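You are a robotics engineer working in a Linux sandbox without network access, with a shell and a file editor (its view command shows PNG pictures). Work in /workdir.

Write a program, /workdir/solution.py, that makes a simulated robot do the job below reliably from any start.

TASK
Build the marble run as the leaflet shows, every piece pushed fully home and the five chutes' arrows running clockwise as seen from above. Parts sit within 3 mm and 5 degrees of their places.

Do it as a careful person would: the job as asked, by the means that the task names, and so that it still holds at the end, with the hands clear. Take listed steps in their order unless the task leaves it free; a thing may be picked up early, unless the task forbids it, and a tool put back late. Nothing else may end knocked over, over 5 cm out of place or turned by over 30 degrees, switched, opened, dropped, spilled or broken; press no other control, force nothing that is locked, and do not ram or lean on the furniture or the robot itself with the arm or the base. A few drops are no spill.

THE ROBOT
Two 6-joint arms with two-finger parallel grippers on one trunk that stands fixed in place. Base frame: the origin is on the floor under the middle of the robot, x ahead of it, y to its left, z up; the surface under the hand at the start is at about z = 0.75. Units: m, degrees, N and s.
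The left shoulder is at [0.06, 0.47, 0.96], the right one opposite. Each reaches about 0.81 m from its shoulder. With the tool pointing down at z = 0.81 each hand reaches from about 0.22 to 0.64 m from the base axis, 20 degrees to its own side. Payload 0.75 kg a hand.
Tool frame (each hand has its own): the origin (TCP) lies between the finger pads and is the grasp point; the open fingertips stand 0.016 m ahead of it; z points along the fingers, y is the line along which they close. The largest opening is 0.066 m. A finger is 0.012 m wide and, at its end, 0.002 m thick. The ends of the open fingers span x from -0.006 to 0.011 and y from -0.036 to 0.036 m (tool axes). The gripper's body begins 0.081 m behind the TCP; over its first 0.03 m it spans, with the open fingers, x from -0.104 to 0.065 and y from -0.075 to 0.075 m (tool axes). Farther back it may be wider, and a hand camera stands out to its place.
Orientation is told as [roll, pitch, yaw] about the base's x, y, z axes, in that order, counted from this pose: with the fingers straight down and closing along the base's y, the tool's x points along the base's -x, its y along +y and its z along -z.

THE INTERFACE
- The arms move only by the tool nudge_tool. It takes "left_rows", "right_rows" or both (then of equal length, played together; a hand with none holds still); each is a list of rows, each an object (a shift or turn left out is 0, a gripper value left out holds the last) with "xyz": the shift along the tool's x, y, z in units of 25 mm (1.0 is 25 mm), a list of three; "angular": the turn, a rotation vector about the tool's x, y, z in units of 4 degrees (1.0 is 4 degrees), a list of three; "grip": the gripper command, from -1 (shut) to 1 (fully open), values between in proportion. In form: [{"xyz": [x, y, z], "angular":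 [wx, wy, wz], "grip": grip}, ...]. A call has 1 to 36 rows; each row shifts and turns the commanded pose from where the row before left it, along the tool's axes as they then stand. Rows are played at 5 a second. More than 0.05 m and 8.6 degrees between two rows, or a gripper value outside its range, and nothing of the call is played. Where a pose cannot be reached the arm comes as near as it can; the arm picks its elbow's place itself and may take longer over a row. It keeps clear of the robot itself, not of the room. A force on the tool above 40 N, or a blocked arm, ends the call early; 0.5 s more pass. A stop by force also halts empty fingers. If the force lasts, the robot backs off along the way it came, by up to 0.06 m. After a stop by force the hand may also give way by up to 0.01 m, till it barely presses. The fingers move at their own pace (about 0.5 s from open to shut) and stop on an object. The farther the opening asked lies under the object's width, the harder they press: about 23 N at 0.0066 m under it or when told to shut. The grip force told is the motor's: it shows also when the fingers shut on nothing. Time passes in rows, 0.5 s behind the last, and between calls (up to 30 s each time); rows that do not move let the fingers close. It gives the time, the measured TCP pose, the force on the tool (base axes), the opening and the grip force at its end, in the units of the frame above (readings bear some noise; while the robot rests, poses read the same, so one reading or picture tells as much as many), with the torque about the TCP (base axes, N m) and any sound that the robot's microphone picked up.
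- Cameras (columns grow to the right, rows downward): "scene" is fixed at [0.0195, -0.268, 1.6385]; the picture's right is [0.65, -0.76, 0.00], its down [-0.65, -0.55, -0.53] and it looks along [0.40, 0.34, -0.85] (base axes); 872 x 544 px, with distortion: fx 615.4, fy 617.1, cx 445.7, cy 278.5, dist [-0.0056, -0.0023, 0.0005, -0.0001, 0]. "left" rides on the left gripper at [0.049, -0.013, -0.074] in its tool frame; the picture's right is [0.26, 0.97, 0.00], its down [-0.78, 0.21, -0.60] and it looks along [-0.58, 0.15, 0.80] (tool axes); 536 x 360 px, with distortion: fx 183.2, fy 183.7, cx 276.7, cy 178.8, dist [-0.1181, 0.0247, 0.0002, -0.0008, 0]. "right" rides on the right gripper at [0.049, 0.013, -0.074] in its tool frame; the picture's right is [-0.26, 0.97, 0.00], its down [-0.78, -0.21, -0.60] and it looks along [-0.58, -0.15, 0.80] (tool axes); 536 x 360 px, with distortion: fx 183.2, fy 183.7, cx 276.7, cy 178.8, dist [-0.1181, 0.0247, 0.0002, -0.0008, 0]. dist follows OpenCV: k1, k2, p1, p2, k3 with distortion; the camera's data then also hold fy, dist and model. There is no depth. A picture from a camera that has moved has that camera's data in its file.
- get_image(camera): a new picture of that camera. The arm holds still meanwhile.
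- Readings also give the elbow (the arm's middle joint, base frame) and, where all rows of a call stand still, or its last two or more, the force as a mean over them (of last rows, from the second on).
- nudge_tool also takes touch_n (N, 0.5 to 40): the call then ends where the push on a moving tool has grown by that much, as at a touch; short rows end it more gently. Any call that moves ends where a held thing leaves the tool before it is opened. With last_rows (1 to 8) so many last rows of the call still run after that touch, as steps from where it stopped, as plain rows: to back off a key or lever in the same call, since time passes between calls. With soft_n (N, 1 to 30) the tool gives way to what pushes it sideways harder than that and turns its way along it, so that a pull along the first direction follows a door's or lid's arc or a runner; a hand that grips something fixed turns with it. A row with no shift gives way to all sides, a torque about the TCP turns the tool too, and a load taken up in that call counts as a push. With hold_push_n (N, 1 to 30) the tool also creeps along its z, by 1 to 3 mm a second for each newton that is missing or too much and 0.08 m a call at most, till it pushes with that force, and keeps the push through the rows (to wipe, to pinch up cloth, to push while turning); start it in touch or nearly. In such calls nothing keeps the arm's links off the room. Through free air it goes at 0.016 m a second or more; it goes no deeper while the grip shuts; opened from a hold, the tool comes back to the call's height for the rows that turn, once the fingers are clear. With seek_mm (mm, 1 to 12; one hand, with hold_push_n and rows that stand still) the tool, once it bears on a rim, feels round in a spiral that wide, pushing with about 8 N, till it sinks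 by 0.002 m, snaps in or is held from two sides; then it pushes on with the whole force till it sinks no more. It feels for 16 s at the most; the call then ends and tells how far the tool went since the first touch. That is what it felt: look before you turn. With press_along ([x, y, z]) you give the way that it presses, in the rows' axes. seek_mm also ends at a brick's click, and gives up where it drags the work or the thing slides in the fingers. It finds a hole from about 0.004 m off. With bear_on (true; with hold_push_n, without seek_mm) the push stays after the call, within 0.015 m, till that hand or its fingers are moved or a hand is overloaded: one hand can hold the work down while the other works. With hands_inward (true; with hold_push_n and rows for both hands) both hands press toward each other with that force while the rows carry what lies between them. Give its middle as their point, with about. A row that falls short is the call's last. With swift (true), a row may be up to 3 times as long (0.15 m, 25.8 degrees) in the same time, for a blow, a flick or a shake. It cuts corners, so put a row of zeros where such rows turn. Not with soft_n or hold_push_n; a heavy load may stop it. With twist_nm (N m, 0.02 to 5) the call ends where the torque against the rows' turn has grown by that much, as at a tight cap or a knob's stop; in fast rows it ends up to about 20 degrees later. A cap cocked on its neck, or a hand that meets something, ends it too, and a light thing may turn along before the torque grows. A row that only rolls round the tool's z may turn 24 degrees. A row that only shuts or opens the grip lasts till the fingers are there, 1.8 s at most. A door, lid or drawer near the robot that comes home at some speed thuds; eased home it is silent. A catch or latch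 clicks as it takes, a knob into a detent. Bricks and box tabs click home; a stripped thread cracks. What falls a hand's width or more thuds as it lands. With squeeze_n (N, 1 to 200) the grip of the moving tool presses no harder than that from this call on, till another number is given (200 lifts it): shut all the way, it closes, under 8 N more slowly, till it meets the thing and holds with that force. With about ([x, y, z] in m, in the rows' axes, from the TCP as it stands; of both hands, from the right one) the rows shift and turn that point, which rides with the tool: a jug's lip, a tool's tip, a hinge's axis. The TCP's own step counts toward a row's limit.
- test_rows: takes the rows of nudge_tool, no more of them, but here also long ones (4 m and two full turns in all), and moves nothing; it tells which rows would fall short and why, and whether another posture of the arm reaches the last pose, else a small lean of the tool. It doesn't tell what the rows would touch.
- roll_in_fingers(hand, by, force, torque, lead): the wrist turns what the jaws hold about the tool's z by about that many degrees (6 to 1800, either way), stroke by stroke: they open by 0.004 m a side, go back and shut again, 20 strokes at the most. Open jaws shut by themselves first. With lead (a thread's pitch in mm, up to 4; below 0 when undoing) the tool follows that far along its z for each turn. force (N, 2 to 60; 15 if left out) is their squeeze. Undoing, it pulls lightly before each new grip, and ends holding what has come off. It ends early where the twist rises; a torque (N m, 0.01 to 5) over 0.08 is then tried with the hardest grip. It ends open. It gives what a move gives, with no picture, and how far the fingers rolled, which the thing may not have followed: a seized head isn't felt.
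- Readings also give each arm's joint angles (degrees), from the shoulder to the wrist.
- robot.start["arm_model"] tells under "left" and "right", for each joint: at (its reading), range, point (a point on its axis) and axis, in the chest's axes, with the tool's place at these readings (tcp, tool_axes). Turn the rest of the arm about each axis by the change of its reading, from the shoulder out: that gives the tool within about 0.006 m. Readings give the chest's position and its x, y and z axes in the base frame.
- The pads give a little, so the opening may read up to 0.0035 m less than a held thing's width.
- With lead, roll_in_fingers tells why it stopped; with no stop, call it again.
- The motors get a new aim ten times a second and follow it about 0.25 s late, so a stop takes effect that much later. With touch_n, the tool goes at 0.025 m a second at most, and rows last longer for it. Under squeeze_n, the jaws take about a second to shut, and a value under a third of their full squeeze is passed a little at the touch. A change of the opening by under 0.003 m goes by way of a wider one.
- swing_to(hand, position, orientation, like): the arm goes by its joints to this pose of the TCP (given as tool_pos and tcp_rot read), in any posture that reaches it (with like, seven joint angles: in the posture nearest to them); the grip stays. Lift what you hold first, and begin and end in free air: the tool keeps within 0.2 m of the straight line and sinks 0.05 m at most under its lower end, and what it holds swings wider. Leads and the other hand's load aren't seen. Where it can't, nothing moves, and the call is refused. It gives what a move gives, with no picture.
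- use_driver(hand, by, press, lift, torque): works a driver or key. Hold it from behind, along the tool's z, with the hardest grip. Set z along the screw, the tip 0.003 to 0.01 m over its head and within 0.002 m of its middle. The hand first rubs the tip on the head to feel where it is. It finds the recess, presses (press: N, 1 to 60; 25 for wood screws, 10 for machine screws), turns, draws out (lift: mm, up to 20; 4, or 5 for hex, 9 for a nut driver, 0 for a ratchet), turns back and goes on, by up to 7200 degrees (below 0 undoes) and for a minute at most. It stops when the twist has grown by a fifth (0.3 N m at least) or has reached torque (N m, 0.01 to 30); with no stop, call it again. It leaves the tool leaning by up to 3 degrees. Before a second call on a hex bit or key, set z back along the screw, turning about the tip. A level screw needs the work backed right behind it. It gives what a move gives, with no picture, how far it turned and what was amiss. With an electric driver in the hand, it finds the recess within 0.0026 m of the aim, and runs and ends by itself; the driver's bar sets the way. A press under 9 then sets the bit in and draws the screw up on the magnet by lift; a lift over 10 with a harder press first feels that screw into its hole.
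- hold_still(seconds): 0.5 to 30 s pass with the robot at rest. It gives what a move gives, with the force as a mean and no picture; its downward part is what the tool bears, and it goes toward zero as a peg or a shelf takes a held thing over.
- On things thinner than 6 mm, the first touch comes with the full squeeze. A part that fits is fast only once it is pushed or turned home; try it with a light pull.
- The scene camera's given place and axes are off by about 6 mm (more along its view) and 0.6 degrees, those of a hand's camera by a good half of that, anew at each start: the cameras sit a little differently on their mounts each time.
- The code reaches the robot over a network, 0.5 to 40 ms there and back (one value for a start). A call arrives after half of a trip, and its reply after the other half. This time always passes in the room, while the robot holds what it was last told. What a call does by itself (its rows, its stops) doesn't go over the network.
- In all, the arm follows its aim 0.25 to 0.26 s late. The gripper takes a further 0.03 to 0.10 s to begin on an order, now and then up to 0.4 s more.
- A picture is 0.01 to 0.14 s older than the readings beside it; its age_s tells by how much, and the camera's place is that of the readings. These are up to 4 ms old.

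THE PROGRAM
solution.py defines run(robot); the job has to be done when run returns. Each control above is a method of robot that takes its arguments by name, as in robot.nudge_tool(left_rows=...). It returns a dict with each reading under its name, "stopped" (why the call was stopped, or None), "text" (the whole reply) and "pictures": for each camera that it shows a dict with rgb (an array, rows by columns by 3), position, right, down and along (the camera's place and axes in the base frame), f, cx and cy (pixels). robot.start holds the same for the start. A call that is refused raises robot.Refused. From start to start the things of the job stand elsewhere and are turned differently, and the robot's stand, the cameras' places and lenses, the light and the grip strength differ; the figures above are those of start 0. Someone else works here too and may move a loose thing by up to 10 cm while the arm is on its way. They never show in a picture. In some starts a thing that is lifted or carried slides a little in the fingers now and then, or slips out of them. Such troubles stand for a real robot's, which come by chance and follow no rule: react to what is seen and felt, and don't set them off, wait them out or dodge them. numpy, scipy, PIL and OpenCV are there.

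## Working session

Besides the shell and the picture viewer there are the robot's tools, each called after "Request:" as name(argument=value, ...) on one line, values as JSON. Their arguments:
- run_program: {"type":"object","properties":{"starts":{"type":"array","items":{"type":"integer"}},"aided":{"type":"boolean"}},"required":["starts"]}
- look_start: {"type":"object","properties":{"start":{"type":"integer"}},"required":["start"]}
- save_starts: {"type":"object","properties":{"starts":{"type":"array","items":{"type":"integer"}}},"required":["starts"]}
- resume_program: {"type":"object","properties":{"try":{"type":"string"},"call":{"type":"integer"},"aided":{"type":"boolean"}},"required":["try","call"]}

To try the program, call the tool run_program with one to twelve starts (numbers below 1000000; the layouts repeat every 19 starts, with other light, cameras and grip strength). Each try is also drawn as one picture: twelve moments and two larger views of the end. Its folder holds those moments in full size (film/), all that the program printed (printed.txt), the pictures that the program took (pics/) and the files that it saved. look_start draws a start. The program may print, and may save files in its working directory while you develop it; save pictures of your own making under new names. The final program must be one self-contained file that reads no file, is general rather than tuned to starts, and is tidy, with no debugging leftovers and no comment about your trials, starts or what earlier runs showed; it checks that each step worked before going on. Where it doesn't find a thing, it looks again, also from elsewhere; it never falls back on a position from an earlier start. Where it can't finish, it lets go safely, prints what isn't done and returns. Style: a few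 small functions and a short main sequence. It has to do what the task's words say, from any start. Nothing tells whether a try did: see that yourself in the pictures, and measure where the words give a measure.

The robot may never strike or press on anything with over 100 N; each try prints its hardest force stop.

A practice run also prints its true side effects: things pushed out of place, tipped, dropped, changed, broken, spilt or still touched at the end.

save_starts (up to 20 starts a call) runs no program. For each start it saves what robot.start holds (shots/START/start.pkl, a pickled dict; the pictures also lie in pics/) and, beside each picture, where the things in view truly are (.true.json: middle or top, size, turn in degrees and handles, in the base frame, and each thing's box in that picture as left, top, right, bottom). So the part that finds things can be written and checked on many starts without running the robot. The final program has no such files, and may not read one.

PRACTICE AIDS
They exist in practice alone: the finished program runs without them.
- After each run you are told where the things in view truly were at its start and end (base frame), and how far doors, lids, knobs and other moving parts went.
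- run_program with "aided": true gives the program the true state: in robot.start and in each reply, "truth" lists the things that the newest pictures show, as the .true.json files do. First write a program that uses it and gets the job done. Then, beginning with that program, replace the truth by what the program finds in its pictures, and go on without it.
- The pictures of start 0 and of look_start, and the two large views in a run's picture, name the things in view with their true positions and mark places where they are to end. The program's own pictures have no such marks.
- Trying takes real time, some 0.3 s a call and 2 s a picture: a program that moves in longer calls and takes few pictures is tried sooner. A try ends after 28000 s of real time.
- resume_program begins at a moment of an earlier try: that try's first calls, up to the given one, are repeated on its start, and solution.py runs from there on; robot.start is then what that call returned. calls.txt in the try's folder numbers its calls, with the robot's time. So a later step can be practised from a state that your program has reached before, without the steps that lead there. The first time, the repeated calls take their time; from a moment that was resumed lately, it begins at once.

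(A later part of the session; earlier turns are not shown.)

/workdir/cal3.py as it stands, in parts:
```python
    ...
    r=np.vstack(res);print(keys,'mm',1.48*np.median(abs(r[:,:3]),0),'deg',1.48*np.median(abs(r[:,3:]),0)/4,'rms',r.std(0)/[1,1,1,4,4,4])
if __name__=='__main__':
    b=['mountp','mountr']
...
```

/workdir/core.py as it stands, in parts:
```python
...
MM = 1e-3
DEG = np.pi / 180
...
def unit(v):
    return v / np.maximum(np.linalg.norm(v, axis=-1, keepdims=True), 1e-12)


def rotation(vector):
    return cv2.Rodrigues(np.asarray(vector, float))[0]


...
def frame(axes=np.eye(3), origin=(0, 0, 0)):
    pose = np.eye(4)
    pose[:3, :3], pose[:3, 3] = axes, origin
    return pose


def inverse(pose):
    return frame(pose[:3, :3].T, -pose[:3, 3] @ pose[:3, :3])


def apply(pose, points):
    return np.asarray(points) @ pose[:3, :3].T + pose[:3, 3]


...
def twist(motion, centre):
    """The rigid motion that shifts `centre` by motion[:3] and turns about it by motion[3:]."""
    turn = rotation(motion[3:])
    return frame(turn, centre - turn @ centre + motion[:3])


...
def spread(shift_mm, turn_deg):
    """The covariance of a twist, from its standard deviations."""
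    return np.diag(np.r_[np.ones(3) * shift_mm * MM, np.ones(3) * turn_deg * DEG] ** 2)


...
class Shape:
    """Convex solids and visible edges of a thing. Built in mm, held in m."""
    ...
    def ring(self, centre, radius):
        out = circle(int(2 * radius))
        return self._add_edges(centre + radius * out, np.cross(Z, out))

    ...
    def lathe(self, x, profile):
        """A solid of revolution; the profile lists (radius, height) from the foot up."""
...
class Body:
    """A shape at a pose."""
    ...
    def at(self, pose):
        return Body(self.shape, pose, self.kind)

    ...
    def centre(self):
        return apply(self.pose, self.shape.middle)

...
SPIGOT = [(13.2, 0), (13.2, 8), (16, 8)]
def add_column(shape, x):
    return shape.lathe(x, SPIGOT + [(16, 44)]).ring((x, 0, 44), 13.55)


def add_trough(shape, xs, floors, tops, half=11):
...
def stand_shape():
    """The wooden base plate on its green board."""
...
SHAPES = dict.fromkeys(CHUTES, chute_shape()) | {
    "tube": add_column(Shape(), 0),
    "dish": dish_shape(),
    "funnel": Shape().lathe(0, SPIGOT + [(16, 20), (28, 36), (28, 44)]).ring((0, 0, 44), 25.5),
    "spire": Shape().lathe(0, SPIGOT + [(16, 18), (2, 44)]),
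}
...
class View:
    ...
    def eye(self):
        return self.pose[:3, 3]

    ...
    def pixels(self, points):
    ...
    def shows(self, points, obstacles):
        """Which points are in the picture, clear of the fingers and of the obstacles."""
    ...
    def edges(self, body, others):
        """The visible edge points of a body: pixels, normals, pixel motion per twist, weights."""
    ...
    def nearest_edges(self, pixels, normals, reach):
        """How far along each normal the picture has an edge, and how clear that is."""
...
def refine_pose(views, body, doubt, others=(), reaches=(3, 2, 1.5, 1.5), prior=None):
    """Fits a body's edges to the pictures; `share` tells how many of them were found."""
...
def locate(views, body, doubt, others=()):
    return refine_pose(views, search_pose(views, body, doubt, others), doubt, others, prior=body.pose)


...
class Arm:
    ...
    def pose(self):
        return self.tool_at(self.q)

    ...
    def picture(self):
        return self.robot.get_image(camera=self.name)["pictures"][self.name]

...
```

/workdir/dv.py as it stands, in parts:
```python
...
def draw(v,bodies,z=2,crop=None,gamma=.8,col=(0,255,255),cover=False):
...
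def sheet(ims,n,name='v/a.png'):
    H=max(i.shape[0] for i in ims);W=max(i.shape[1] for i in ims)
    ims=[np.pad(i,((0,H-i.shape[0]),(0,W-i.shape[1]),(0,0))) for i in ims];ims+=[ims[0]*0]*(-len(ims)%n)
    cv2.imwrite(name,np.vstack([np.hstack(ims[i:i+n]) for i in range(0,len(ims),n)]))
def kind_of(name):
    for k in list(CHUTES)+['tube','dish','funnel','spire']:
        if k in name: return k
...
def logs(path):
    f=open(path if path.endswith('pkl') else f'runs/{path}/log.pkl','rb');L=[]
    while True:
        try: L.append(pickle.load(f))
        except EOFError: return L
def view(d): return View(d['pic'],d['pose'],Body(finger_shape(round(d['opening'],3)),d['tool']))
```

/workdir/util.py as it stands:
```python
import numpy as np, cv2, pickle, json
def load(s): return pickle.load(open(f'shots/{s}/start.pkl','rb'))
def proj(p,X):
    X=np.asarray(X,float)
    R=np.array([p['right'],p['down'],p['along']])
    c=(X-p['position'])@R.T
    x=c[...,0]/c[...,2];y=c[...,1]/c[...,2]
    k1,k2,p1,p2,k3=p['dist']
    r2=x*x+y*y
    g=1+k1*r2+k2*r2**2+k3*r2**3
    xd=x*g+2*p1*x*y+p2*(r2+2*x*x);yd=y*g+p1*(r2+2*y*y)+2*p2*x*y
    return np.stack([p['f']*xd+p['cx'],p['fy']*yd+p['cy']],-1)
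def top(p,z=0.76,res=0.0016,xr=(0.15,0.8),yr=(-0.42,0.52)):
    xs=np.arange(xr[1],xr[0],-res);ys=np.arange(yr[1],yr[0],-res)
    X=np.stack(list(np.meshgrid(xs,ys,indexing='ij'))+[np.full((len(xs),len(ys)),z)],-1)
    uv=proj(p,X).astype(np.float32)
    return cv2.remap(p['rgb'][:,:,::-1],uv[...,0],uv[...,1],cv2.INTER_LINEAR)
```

View /workdir/v/a.png

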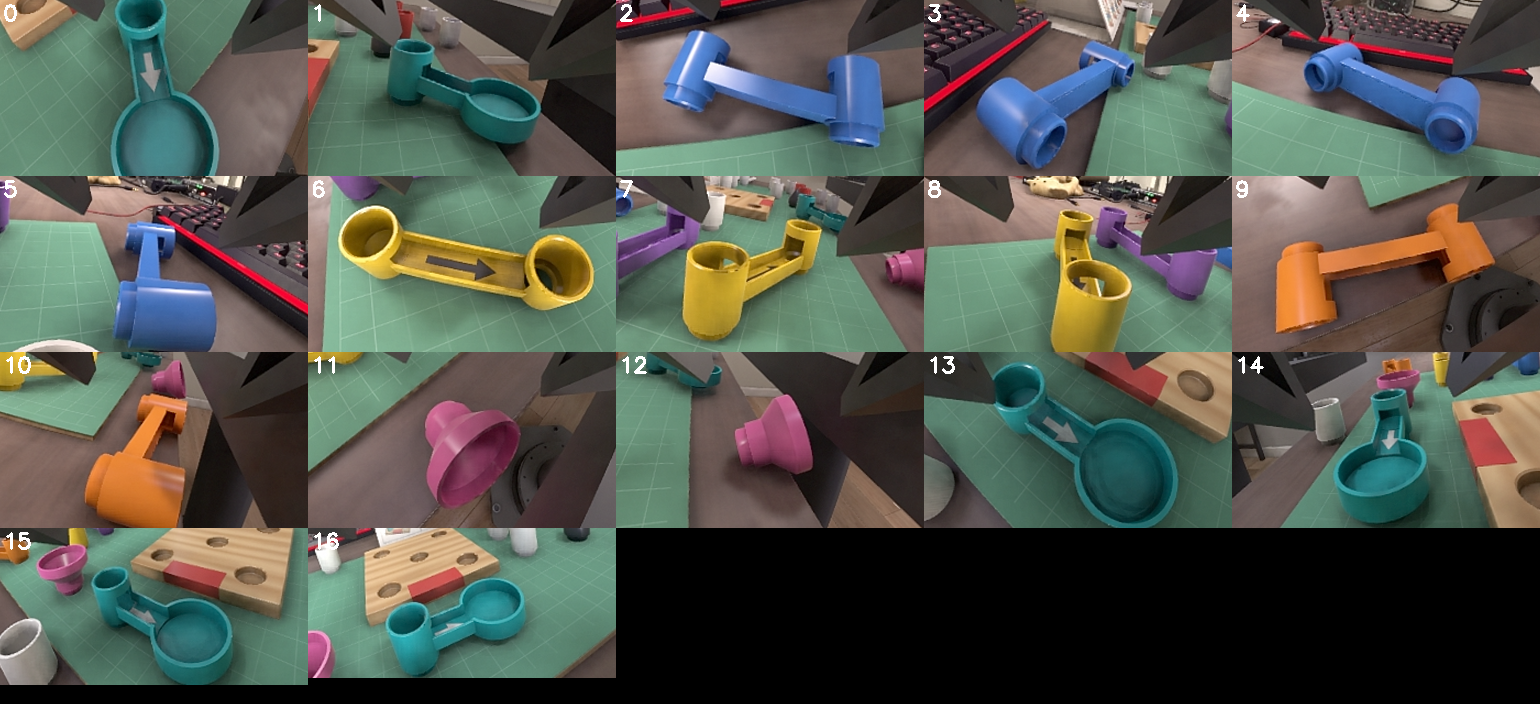

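```bash
cd /workdir; cat > cc.py <<'E'
from dv import *
from util import load
import glob
class R: start=load(16)
for r in sorted(glob.glob('runs/01[23]_*')):
    L=[d for d in logs(r+'/log.pkl') if d['tag']=='cal']
    for name in ('left','right'):
        D=[d for d in L if d['arm']==name];e=D[0]['errors'];st=Body(stand_shape(),D[0]['plate'])
        sh=[refine_pose([view(d)],st,spread(.3,.05)).share for d in D]
        print(r[5:],name[0],(e[:6]/DEG).round(1),(e[6:9]/MM).round(),(e[9:12]/DEG).round(1),(e[12:15]/MM).round(),(np.array(sh)*100).astype(int))
E
python cc.py
```

```text
012_start0 l [0.  0.2 0.2 1.9 2.1 2.1] [ -4. -42.   0.] [ 0.1 -0.2  1.6] [-1.  4. -1.] [96 90 87 95 92 97 97 71 93 93]
012_start0 r [ 0.1 -0.3  0.3 -0.8  1.2  1.5] [ 28. -36.  -1.] [-0.1  0.2  2.3] [-6. -1.  9.] [84 92 88 91 92 98 97 80 87 84]
012_start1 l [-0.1  0.2 -0.3  1.7  1.9 -0.9] [17. -7. -1.] [-0.1  0.  -2.2] [ 1.  3. -5.] [82 88 89 92 91 91 86 79 87 76]
012_start1 r [-0.  -0.4  0.1 -1.4  0.3  2.4] [-16.  -3.  -2.] [ 0.   0.3 -1.4] [-3.  0. -4.] [91 89 89 89 92 97 91 82 87 86]
012_start11 l [ 0.   0.6 -0.   4.5 -0.7  0.9] [-30. -36.  -1.] [-0.2 -0.4  0.4] [-3. -1.  5.] [88 87 88 91 93 97 93 78 85 74]
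012_start11 r [ 0.1  0.  -0.4 -1.9 -1.6  1.4] [ -6. -30.  -3.] [0.1 0.1 2.4] [ 1. -1. -0.] [90 92 86 86 91 97 94 87 86 82]
012_start12 l [-0.1 -0.1  0.2 -1.3  1.9 -2. ] [28. 16. -0.] [-0.2  0.1 -2.3] [-10.   4.   7.] [93 94 95 94 88 87 85 83 87 79]
012_start12 r [-0.1 -0.1 -0.7 -3.1  1.2  2.5] [-25.  21.  -2.] [-0.1  0.6 -1.9] [-2.  1.  2.] [80 87 83 92 87 89 88 80 90 93]
012_start13 l [-0.1  0.5 -0.2 -3.  -0.3 -3.3] [28. 57. -1.] [-0.4 -0.4 -3.5] [-2.  1. -0.] [88 92 90 92 93 99 97 80 87 84]
012_start13 r [-0.1 -0.  -0.4 -0.1  0.8 -0.6] [-43.  57.  -1.] [ 0.1  0.5 -4.4] [-4. -3.  5.] [90 84 80 84 92 99 98 80 91 79]
012_start14 l [-0.  -0.7 -0.2  3.1  0.8 -0.8] [-12. -22.  -1.] [ 0.1  0.9 -0.9] [-3.  2.  1.] [96 92 89 89 92 99 99 86 93 84]
012_start14 r [ 0.   0.1 -0.1 -0.8 -1.8 -1.5] [-20. -18.  -1.] [0.1 0.  0.2] [ 2.  2. -3.] [90 88 90 88 94 98 96 85 86 89]
012_start2 l [ 0.1  0.2  0.1  1.9 -1.8  1.6] [-52. -30.  -2.] [-0.3 -0.2  3.4] [-2.  1.  6.] [85 91 84 90 89 93 85 80 79 64]
012_start2 r [ 0.2  0.6  0.  -4.3  1.8 -1.1] [ 28. -23.  -2.] [ 0.  -0.6  5.5] [-0.  3. -2.] [91 89 88 92 87 78 94 81 82 72]
012_start4 l [-0.   0.   0.9  2.  -0.8  1.1] [ -5. -14.  -0.] [ 0.1 -0.5 -0.5] [-1. -1.  4.] [85 91 92 94 95 98 96 81 89 77]
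012_start4 r [-0.   0.2 -0.   0.3 -1.7 -1. ] [-12. -11.  -1.] [-0.1 -0.2 -0.1] [-2. -4.  5.] [94 89 92 91 92 97 92 81 87 88]
012_start9 l [-0.  -0.1  0.  -2.8 -1.3 -1. ] [ 4. 42.  0.] [-0.4  0.3 -0.9] [-5.  6.  7.] [94 90 96 93 96 99 95 84 88 87]
012_start9 r [-0.  -0.3  0.4 -0.6  0.5 -3.2] [-19.  42.  -2.] [-0.1 -0.1 -1.6] [-5. -3. -1.] [97 95 87 97 95 99 96 81 92 73]
013_start14 l [-0.  -0.9 -0.2  3.1  0.8 -0.7] [-12. -22.  -1.] [ 0.2  0.9 -0.9] [-3.  2.  1.] [95 93 89 89 93 98 99 84 93 84]
013_start14 r [ 0.  -0.1  0.1 -0.8 -1.9 -1.5] [-21. -18.  -1.] [-0.   0.1  0.2] [ 2.  2. -3.] [91 88 90 89 95 98 96 87 87 89]
013_start15 l [ 0.  -0.1 -0.3 -2.1  0.8  1.7] [14. 18. -0.] [-0.2  0.3  0.6] [-8.  1.  7.] [85 92 91 90 90 95 93 87 88 86]
013_start15 r [ 0.  -0.3 -0.2 -2.9 -0.4 -0.7] [10. 20. -1.] [-0.2  0.5  0.8] [-2. -2.  4.] [95 91 90 94 92 98 92 80 95 90]
```

```bash
cd /workdir; cat > g1.py <<'E'
from dv import *
C=pickle.load(open('close.pkl','rb'));V=[view(d) for d in C]
def guess(i,roll=0,pitch=0):
    d=C[i];t=d['thing'];k=kind_of(t['name']);R=rotation(Z*t['yaw']*DEG)@rotation(Y*pitch*DEG)@rotation(X*roll*DEG)
    return Body(SHAPES[k],d['W']@frame(R,t['centre']-R@[.04085*(k=='dish'),0,.022]),k)
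def best(ids,gs,D=spread(3,3)):
    f=max((locate([V[i] for i in ids],g,D) for g in gs),key=lambda f:f.share);print(ids,f.share,f.count,f.body.axis);return f.body
B={}
for ids,gs in (((0,1),[guess(0)]),((2,3,4,5),[guess(2,90,p) for p in (-3,3)]+[guess(2,-90,p) for p in (-3,3)]),((6,7,8),[guess(6)]),((9,10),[guess(9,90),guess(9,-90)]),((13,14,15,16),[guess(13)])):
    b=best(ids,gs)
    for i in ids: B[i]=b
g=guess(11);gs=[g.at(twist(np.r_[0,0,0,69*DEG*np.array([np.cos(a),np.sin(a),0])],g.centre)@g.pose) for a in np.arange(0,6.28,.2)]
B[11]=B[12]=best((11,12),gs,spread(3,5))
def rect(i,o,u,v,us,vs,s=8):
    a=np.arange(us[0],us[1],1/s);b=np.arange(vs[1],vs[0],-1/s);A,Bv=np.meshgrid(a,b)
    P=apply(B[i].pose,(np.array(o)+A[...,None]*u+Bv[...,None]*v)*MM)
    im=cv2.remap(V[i].picture['rgb'][:,:,::-1],V[i].pixels(P).astype(np.float32),None,cv2.INTER_CUBIC)
    for x in range(us[0],us[1],10):
        cv2.putText(im,str(x),((x-us[0])*s,12),0,.4,(255,255,255))
        for y in range(vs[0],vs[1],2): im[min((vs[1]-y)*s,len(im)-1),max((x-us[0])*s-1,0):(x-us[0])*s+(6 if y%10==0 else 2)]=255
    return im
if __name__=='__main__':
    sg=np.sign(B[9].pose[2,1]);e=unit(apply(inverse(B[12].pose),V[12].eye)*[1,1,0]);s1=np.sign(apply(inverse(B[1].pose),V[1].eye)[1])
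    sheet([rect(9,[0,10*sg,0],X,Z,(-70,70),(-4,48),6),rect(12,[0,0,0],np.cross(Z,e),Z,(-30,30),(-4,48),6),rect(6,[0,0,15],X-.1*Z,Y,(-70,70),(-26,26),6),rect(1,[0,10*s1,0],X,Z,(-20,100),(-4,48),6)],2,'v/b.png')
    ims=[]
    for i in (1,2,6,7,9,12,14,16):
        c=V[i].pixels(B[i].centre);ims.append(draw(V[i],[B[i]],z=2.6,crop=(c[0]-140,c[1]-70,280,140))[::-1,::-1])
    sheet(ims,2)
E
python g1.py
```

```text
(0, 1) 0.727561683942483 262.57228523406 [ 0.02 -0.01  1.  ]
(2, 3, 4, 5) 0.6996081457021759 477.8747450803305 [ 0.94 -0.34 -0.  ]
(6, 7, 8) 0.7808665606415344 507.3453638222719 [-0. -0.  1.]
(9, 10) 0.6518472564233619 325.407876761688 [-1.    0.07 -0.01]
(13, 14, 15, 16) 0.6999289640476035 550.0077423022384 [-0.02  0.02  1.  ]
(11, 12) 0.6955302079246678 203.81576047575626 [-0.92  0.11  0.38]
```

View /workdir/v/a.png

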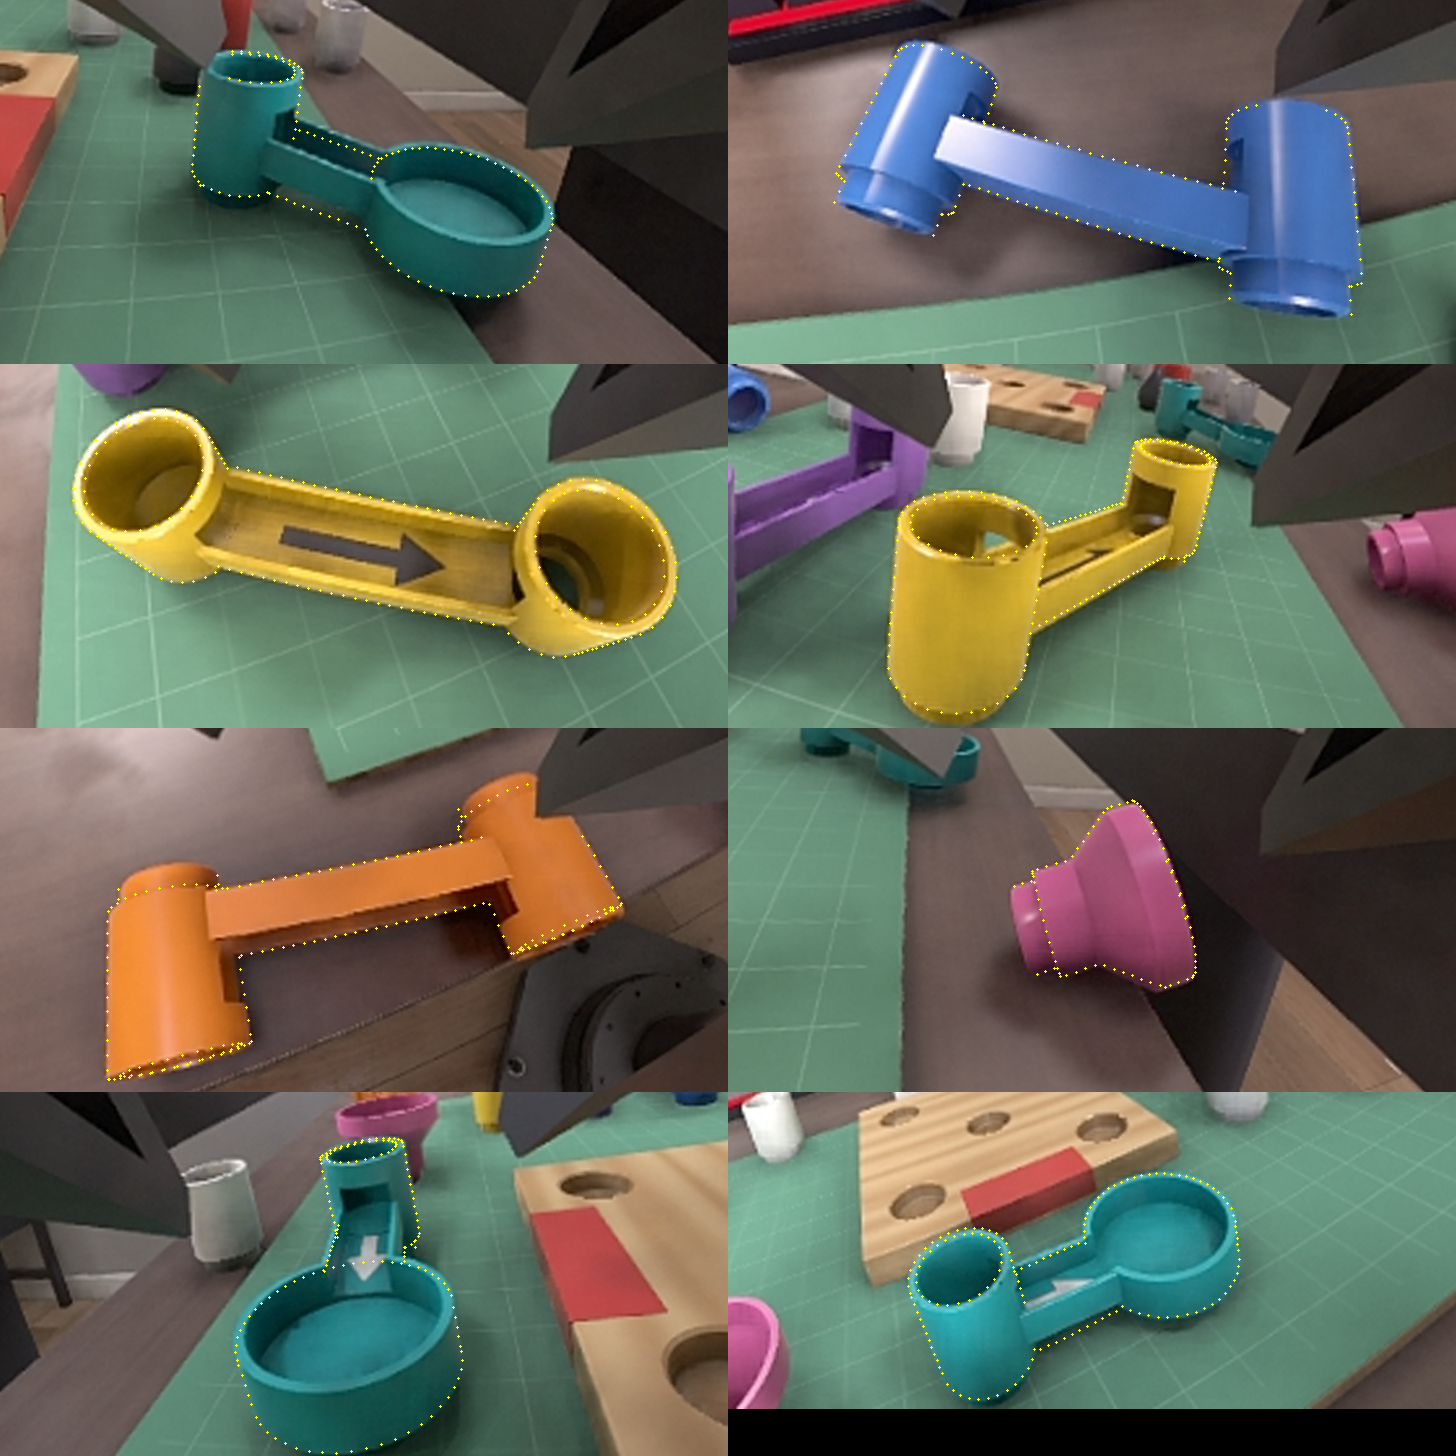

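View /workdir/v/b.png

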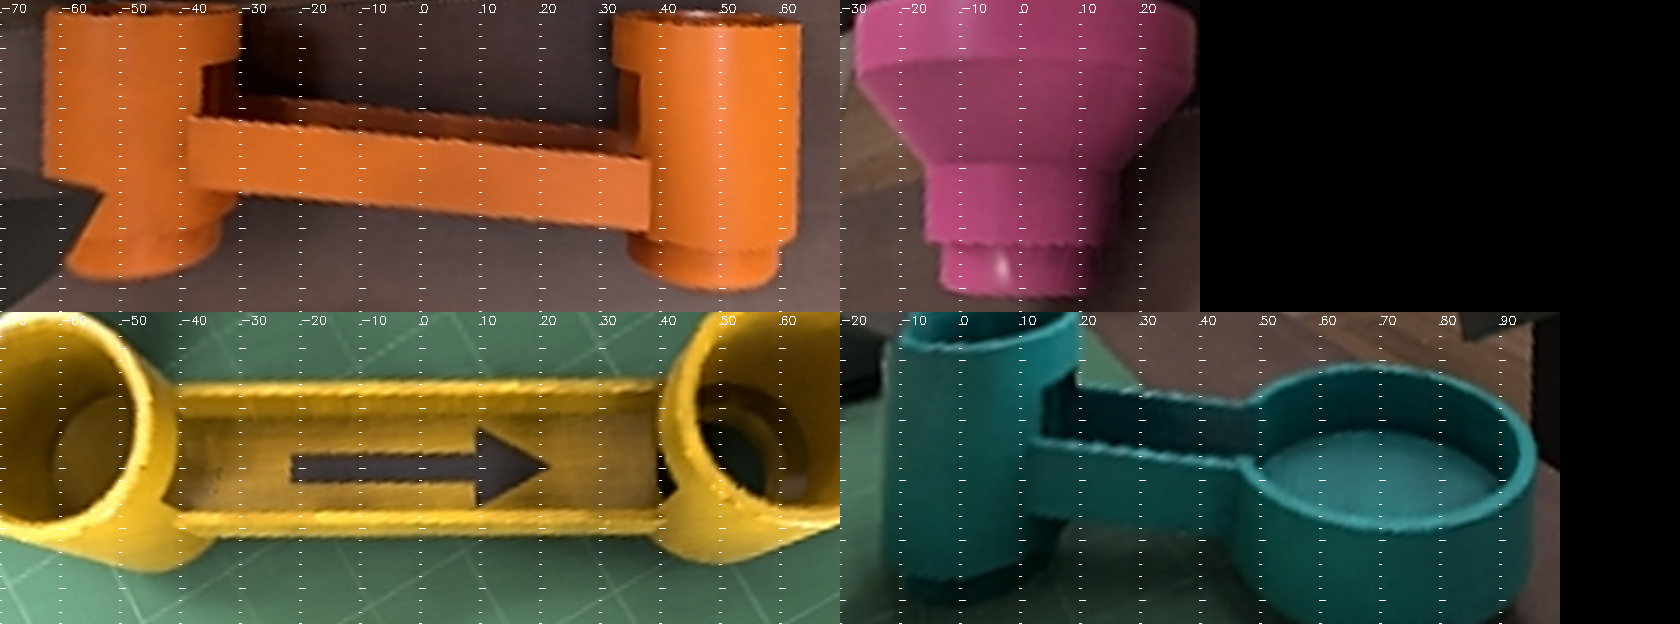

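```bash
cd /workdir; cat > g2.py <<'E'
from g1 import *
def merit(groups,shape):
    t=n=0
    for vs,b in groups:
        b=refine_pose(vs,Body(shape,b.pose),spread(2,2),reaches=(2,1.5)).body
        for v in vs:
            p,nr,_,w=v.edges(b,[])
            if len(p): o,c=v.nearest_edges(p,nr,2);t+=w@(c*np.exp(-o*o/2/.6**2));n+=w.sum()
    return t/n
def opt(groups,make,p):
    p=np.array(p,float);best=merit(groups,make(p))
    for st in (1,.5,.5,.25):
        for i in range(len(p)):
            for sg in (1,-1):
                q=p.copy();q[i]+=sg*st;m=merit(groups,make(q))
                if m>best: best,p=m,q;break
    print(p,best);return p
def ch(p): return add_trough(add_column(add_column(Shape(posts=(-50,50)),-50),50),(-38,38),p[:2],p[2:4],p[4])
def di(p):
    s=add_column(Shape(middle=(41,0,16)),0).lathe(70.7,[(13.2,0),(13.2,8),(p[6],8),(p[6],p[5])]).ring((70.7,0,p[5]),p[7]);return add_trough(s,(12,46),p[:2],p[2:4],p[4])
def fu(p): return Shape().lathe(0,SPIGOT+[(16,p[0]),(p[2],p[1]),(p[2],44)]).ring((0,0,44),p[3])
def tu(p):
    s=Shape(posts=(-50,50))
    for x in (-50,50): s.lathe(x,[(p[0],0),(p[0],p[1]),(p[2],p[1]),(p[2],44)]).ring((x,0,p[4]),p[3])
    return add_trough(s,(-38,38),(16.5,9.5),(28.7,21.6),10.7)
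one=lambda ids:[([V[i]],B[i]) for i in ids]
al=lambda *gs:[([V[i] for i in ids],B[ids[0]]) for ids in gs]
if __name__=='__main__':
    opt(al((2,3,4,5),(6,7,8),(9,10)),ch,[16.5,9.5,28.7,21.6,10.7]);opt(al((2,3,4,5),(6,7,8),(9,10)),tu,[13.2,8,16,13.55,44])
    opt(al((0,1),(13,14,15,16)),di,[15,11.5,27,23,10.7,22.5,27,24.7]);opt(al((11,12)),fu,[20,36,28,25.5])
    L=[d for d in logs('006_start16') if d['tag']=='cal'];W=L[0]['plate']@inverse(frame(np.eye(3),(.52,.03,.756)))
    b=Body(SHAPES['spire'],W@frame(np.eye(3),(.394,-.173,.756)));ims=[]
    for d in L[10:]:
        v=view(d);c=v.pixels(b.centre)
        if v.shows(b.centre[None],[])[0]: ims+=[draw(v,[b],z=5,crop=(c[0]-30,c[1]-30,60,60),gamma=.5)[::-1,::-1]]
    sheet(ims,5)
E
python g2.py
```

```text
(0, 1) 0.727561683942483 262.57228523406 [ 0.02 -0.01  1.  ]
(2, 3, 4, 5) 0.6996081457021759 477.8747450803305 [ 0.94 -0.34 -0.  ]
(6, 7, 8) 0.7808665606415344 507.3453638222719 [-0. -0.  1.]
(9, 10) 0.6518472564233619 325.407876761688 [-1.    0.07 -0.01]
(13, 14, 15, 16) 0.6999289640476035 550.0077423022384 [-0.02  0.02  1.  ]
(11, 12) 0.6955302079246678 203.81576047575626 [-0.92  0.11  0.38]
[15.    9.5  26.95 21.6  10.95] 0.6900864023660184
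[13.2   8.5  16.   13.55 44.5 ] 0.6269187626606165
[14.5  10.5  29.   23.25 10.7  24.25 27.   24.45] 0.7306353556316012
[19.75 34.25 28.   27.75] 0.8335156205711753Traceback (most recent call last):
  File "/workdir/g2.py", line 34, in <module>
    v=view(d);c=v.pixels(b.centre)
  File "/workdir/dv.py", line 28, in view
    def view(d): return View(d['pic'],d['pose'],Body(finger_shape(round(d['opening'],3)),d['tool']))
                        ~~~~^^^^^^^^^^^^^^^^^^^^^^^^^^^^^^^^^^^^^^^^^^^^^^^^^^^^^^^^^^^^^^^^^^^^^^^^
  File "/workdir/core.py", line 320, in __init__
    self.cover(fingers)
    ~~~~~~~~~~^^^^^^^^^
  File "/workdir/core.py", line 343, in cover
    cv2.fillConvexPoly(self.covered, hull, 1)
    ~~~~~~~~~~~~~~~~~~^^^^^^^^^^^^^^^^^^^^^^^
cv2.error: OpenCV(4.12.0) /io/opencv/modules/imgproc/src/drawing.cpp:2404: error: (-215:Assertion failed) points.checkVector(2, CV_32S) >= 0 in function 'fillConvexPoly'
```

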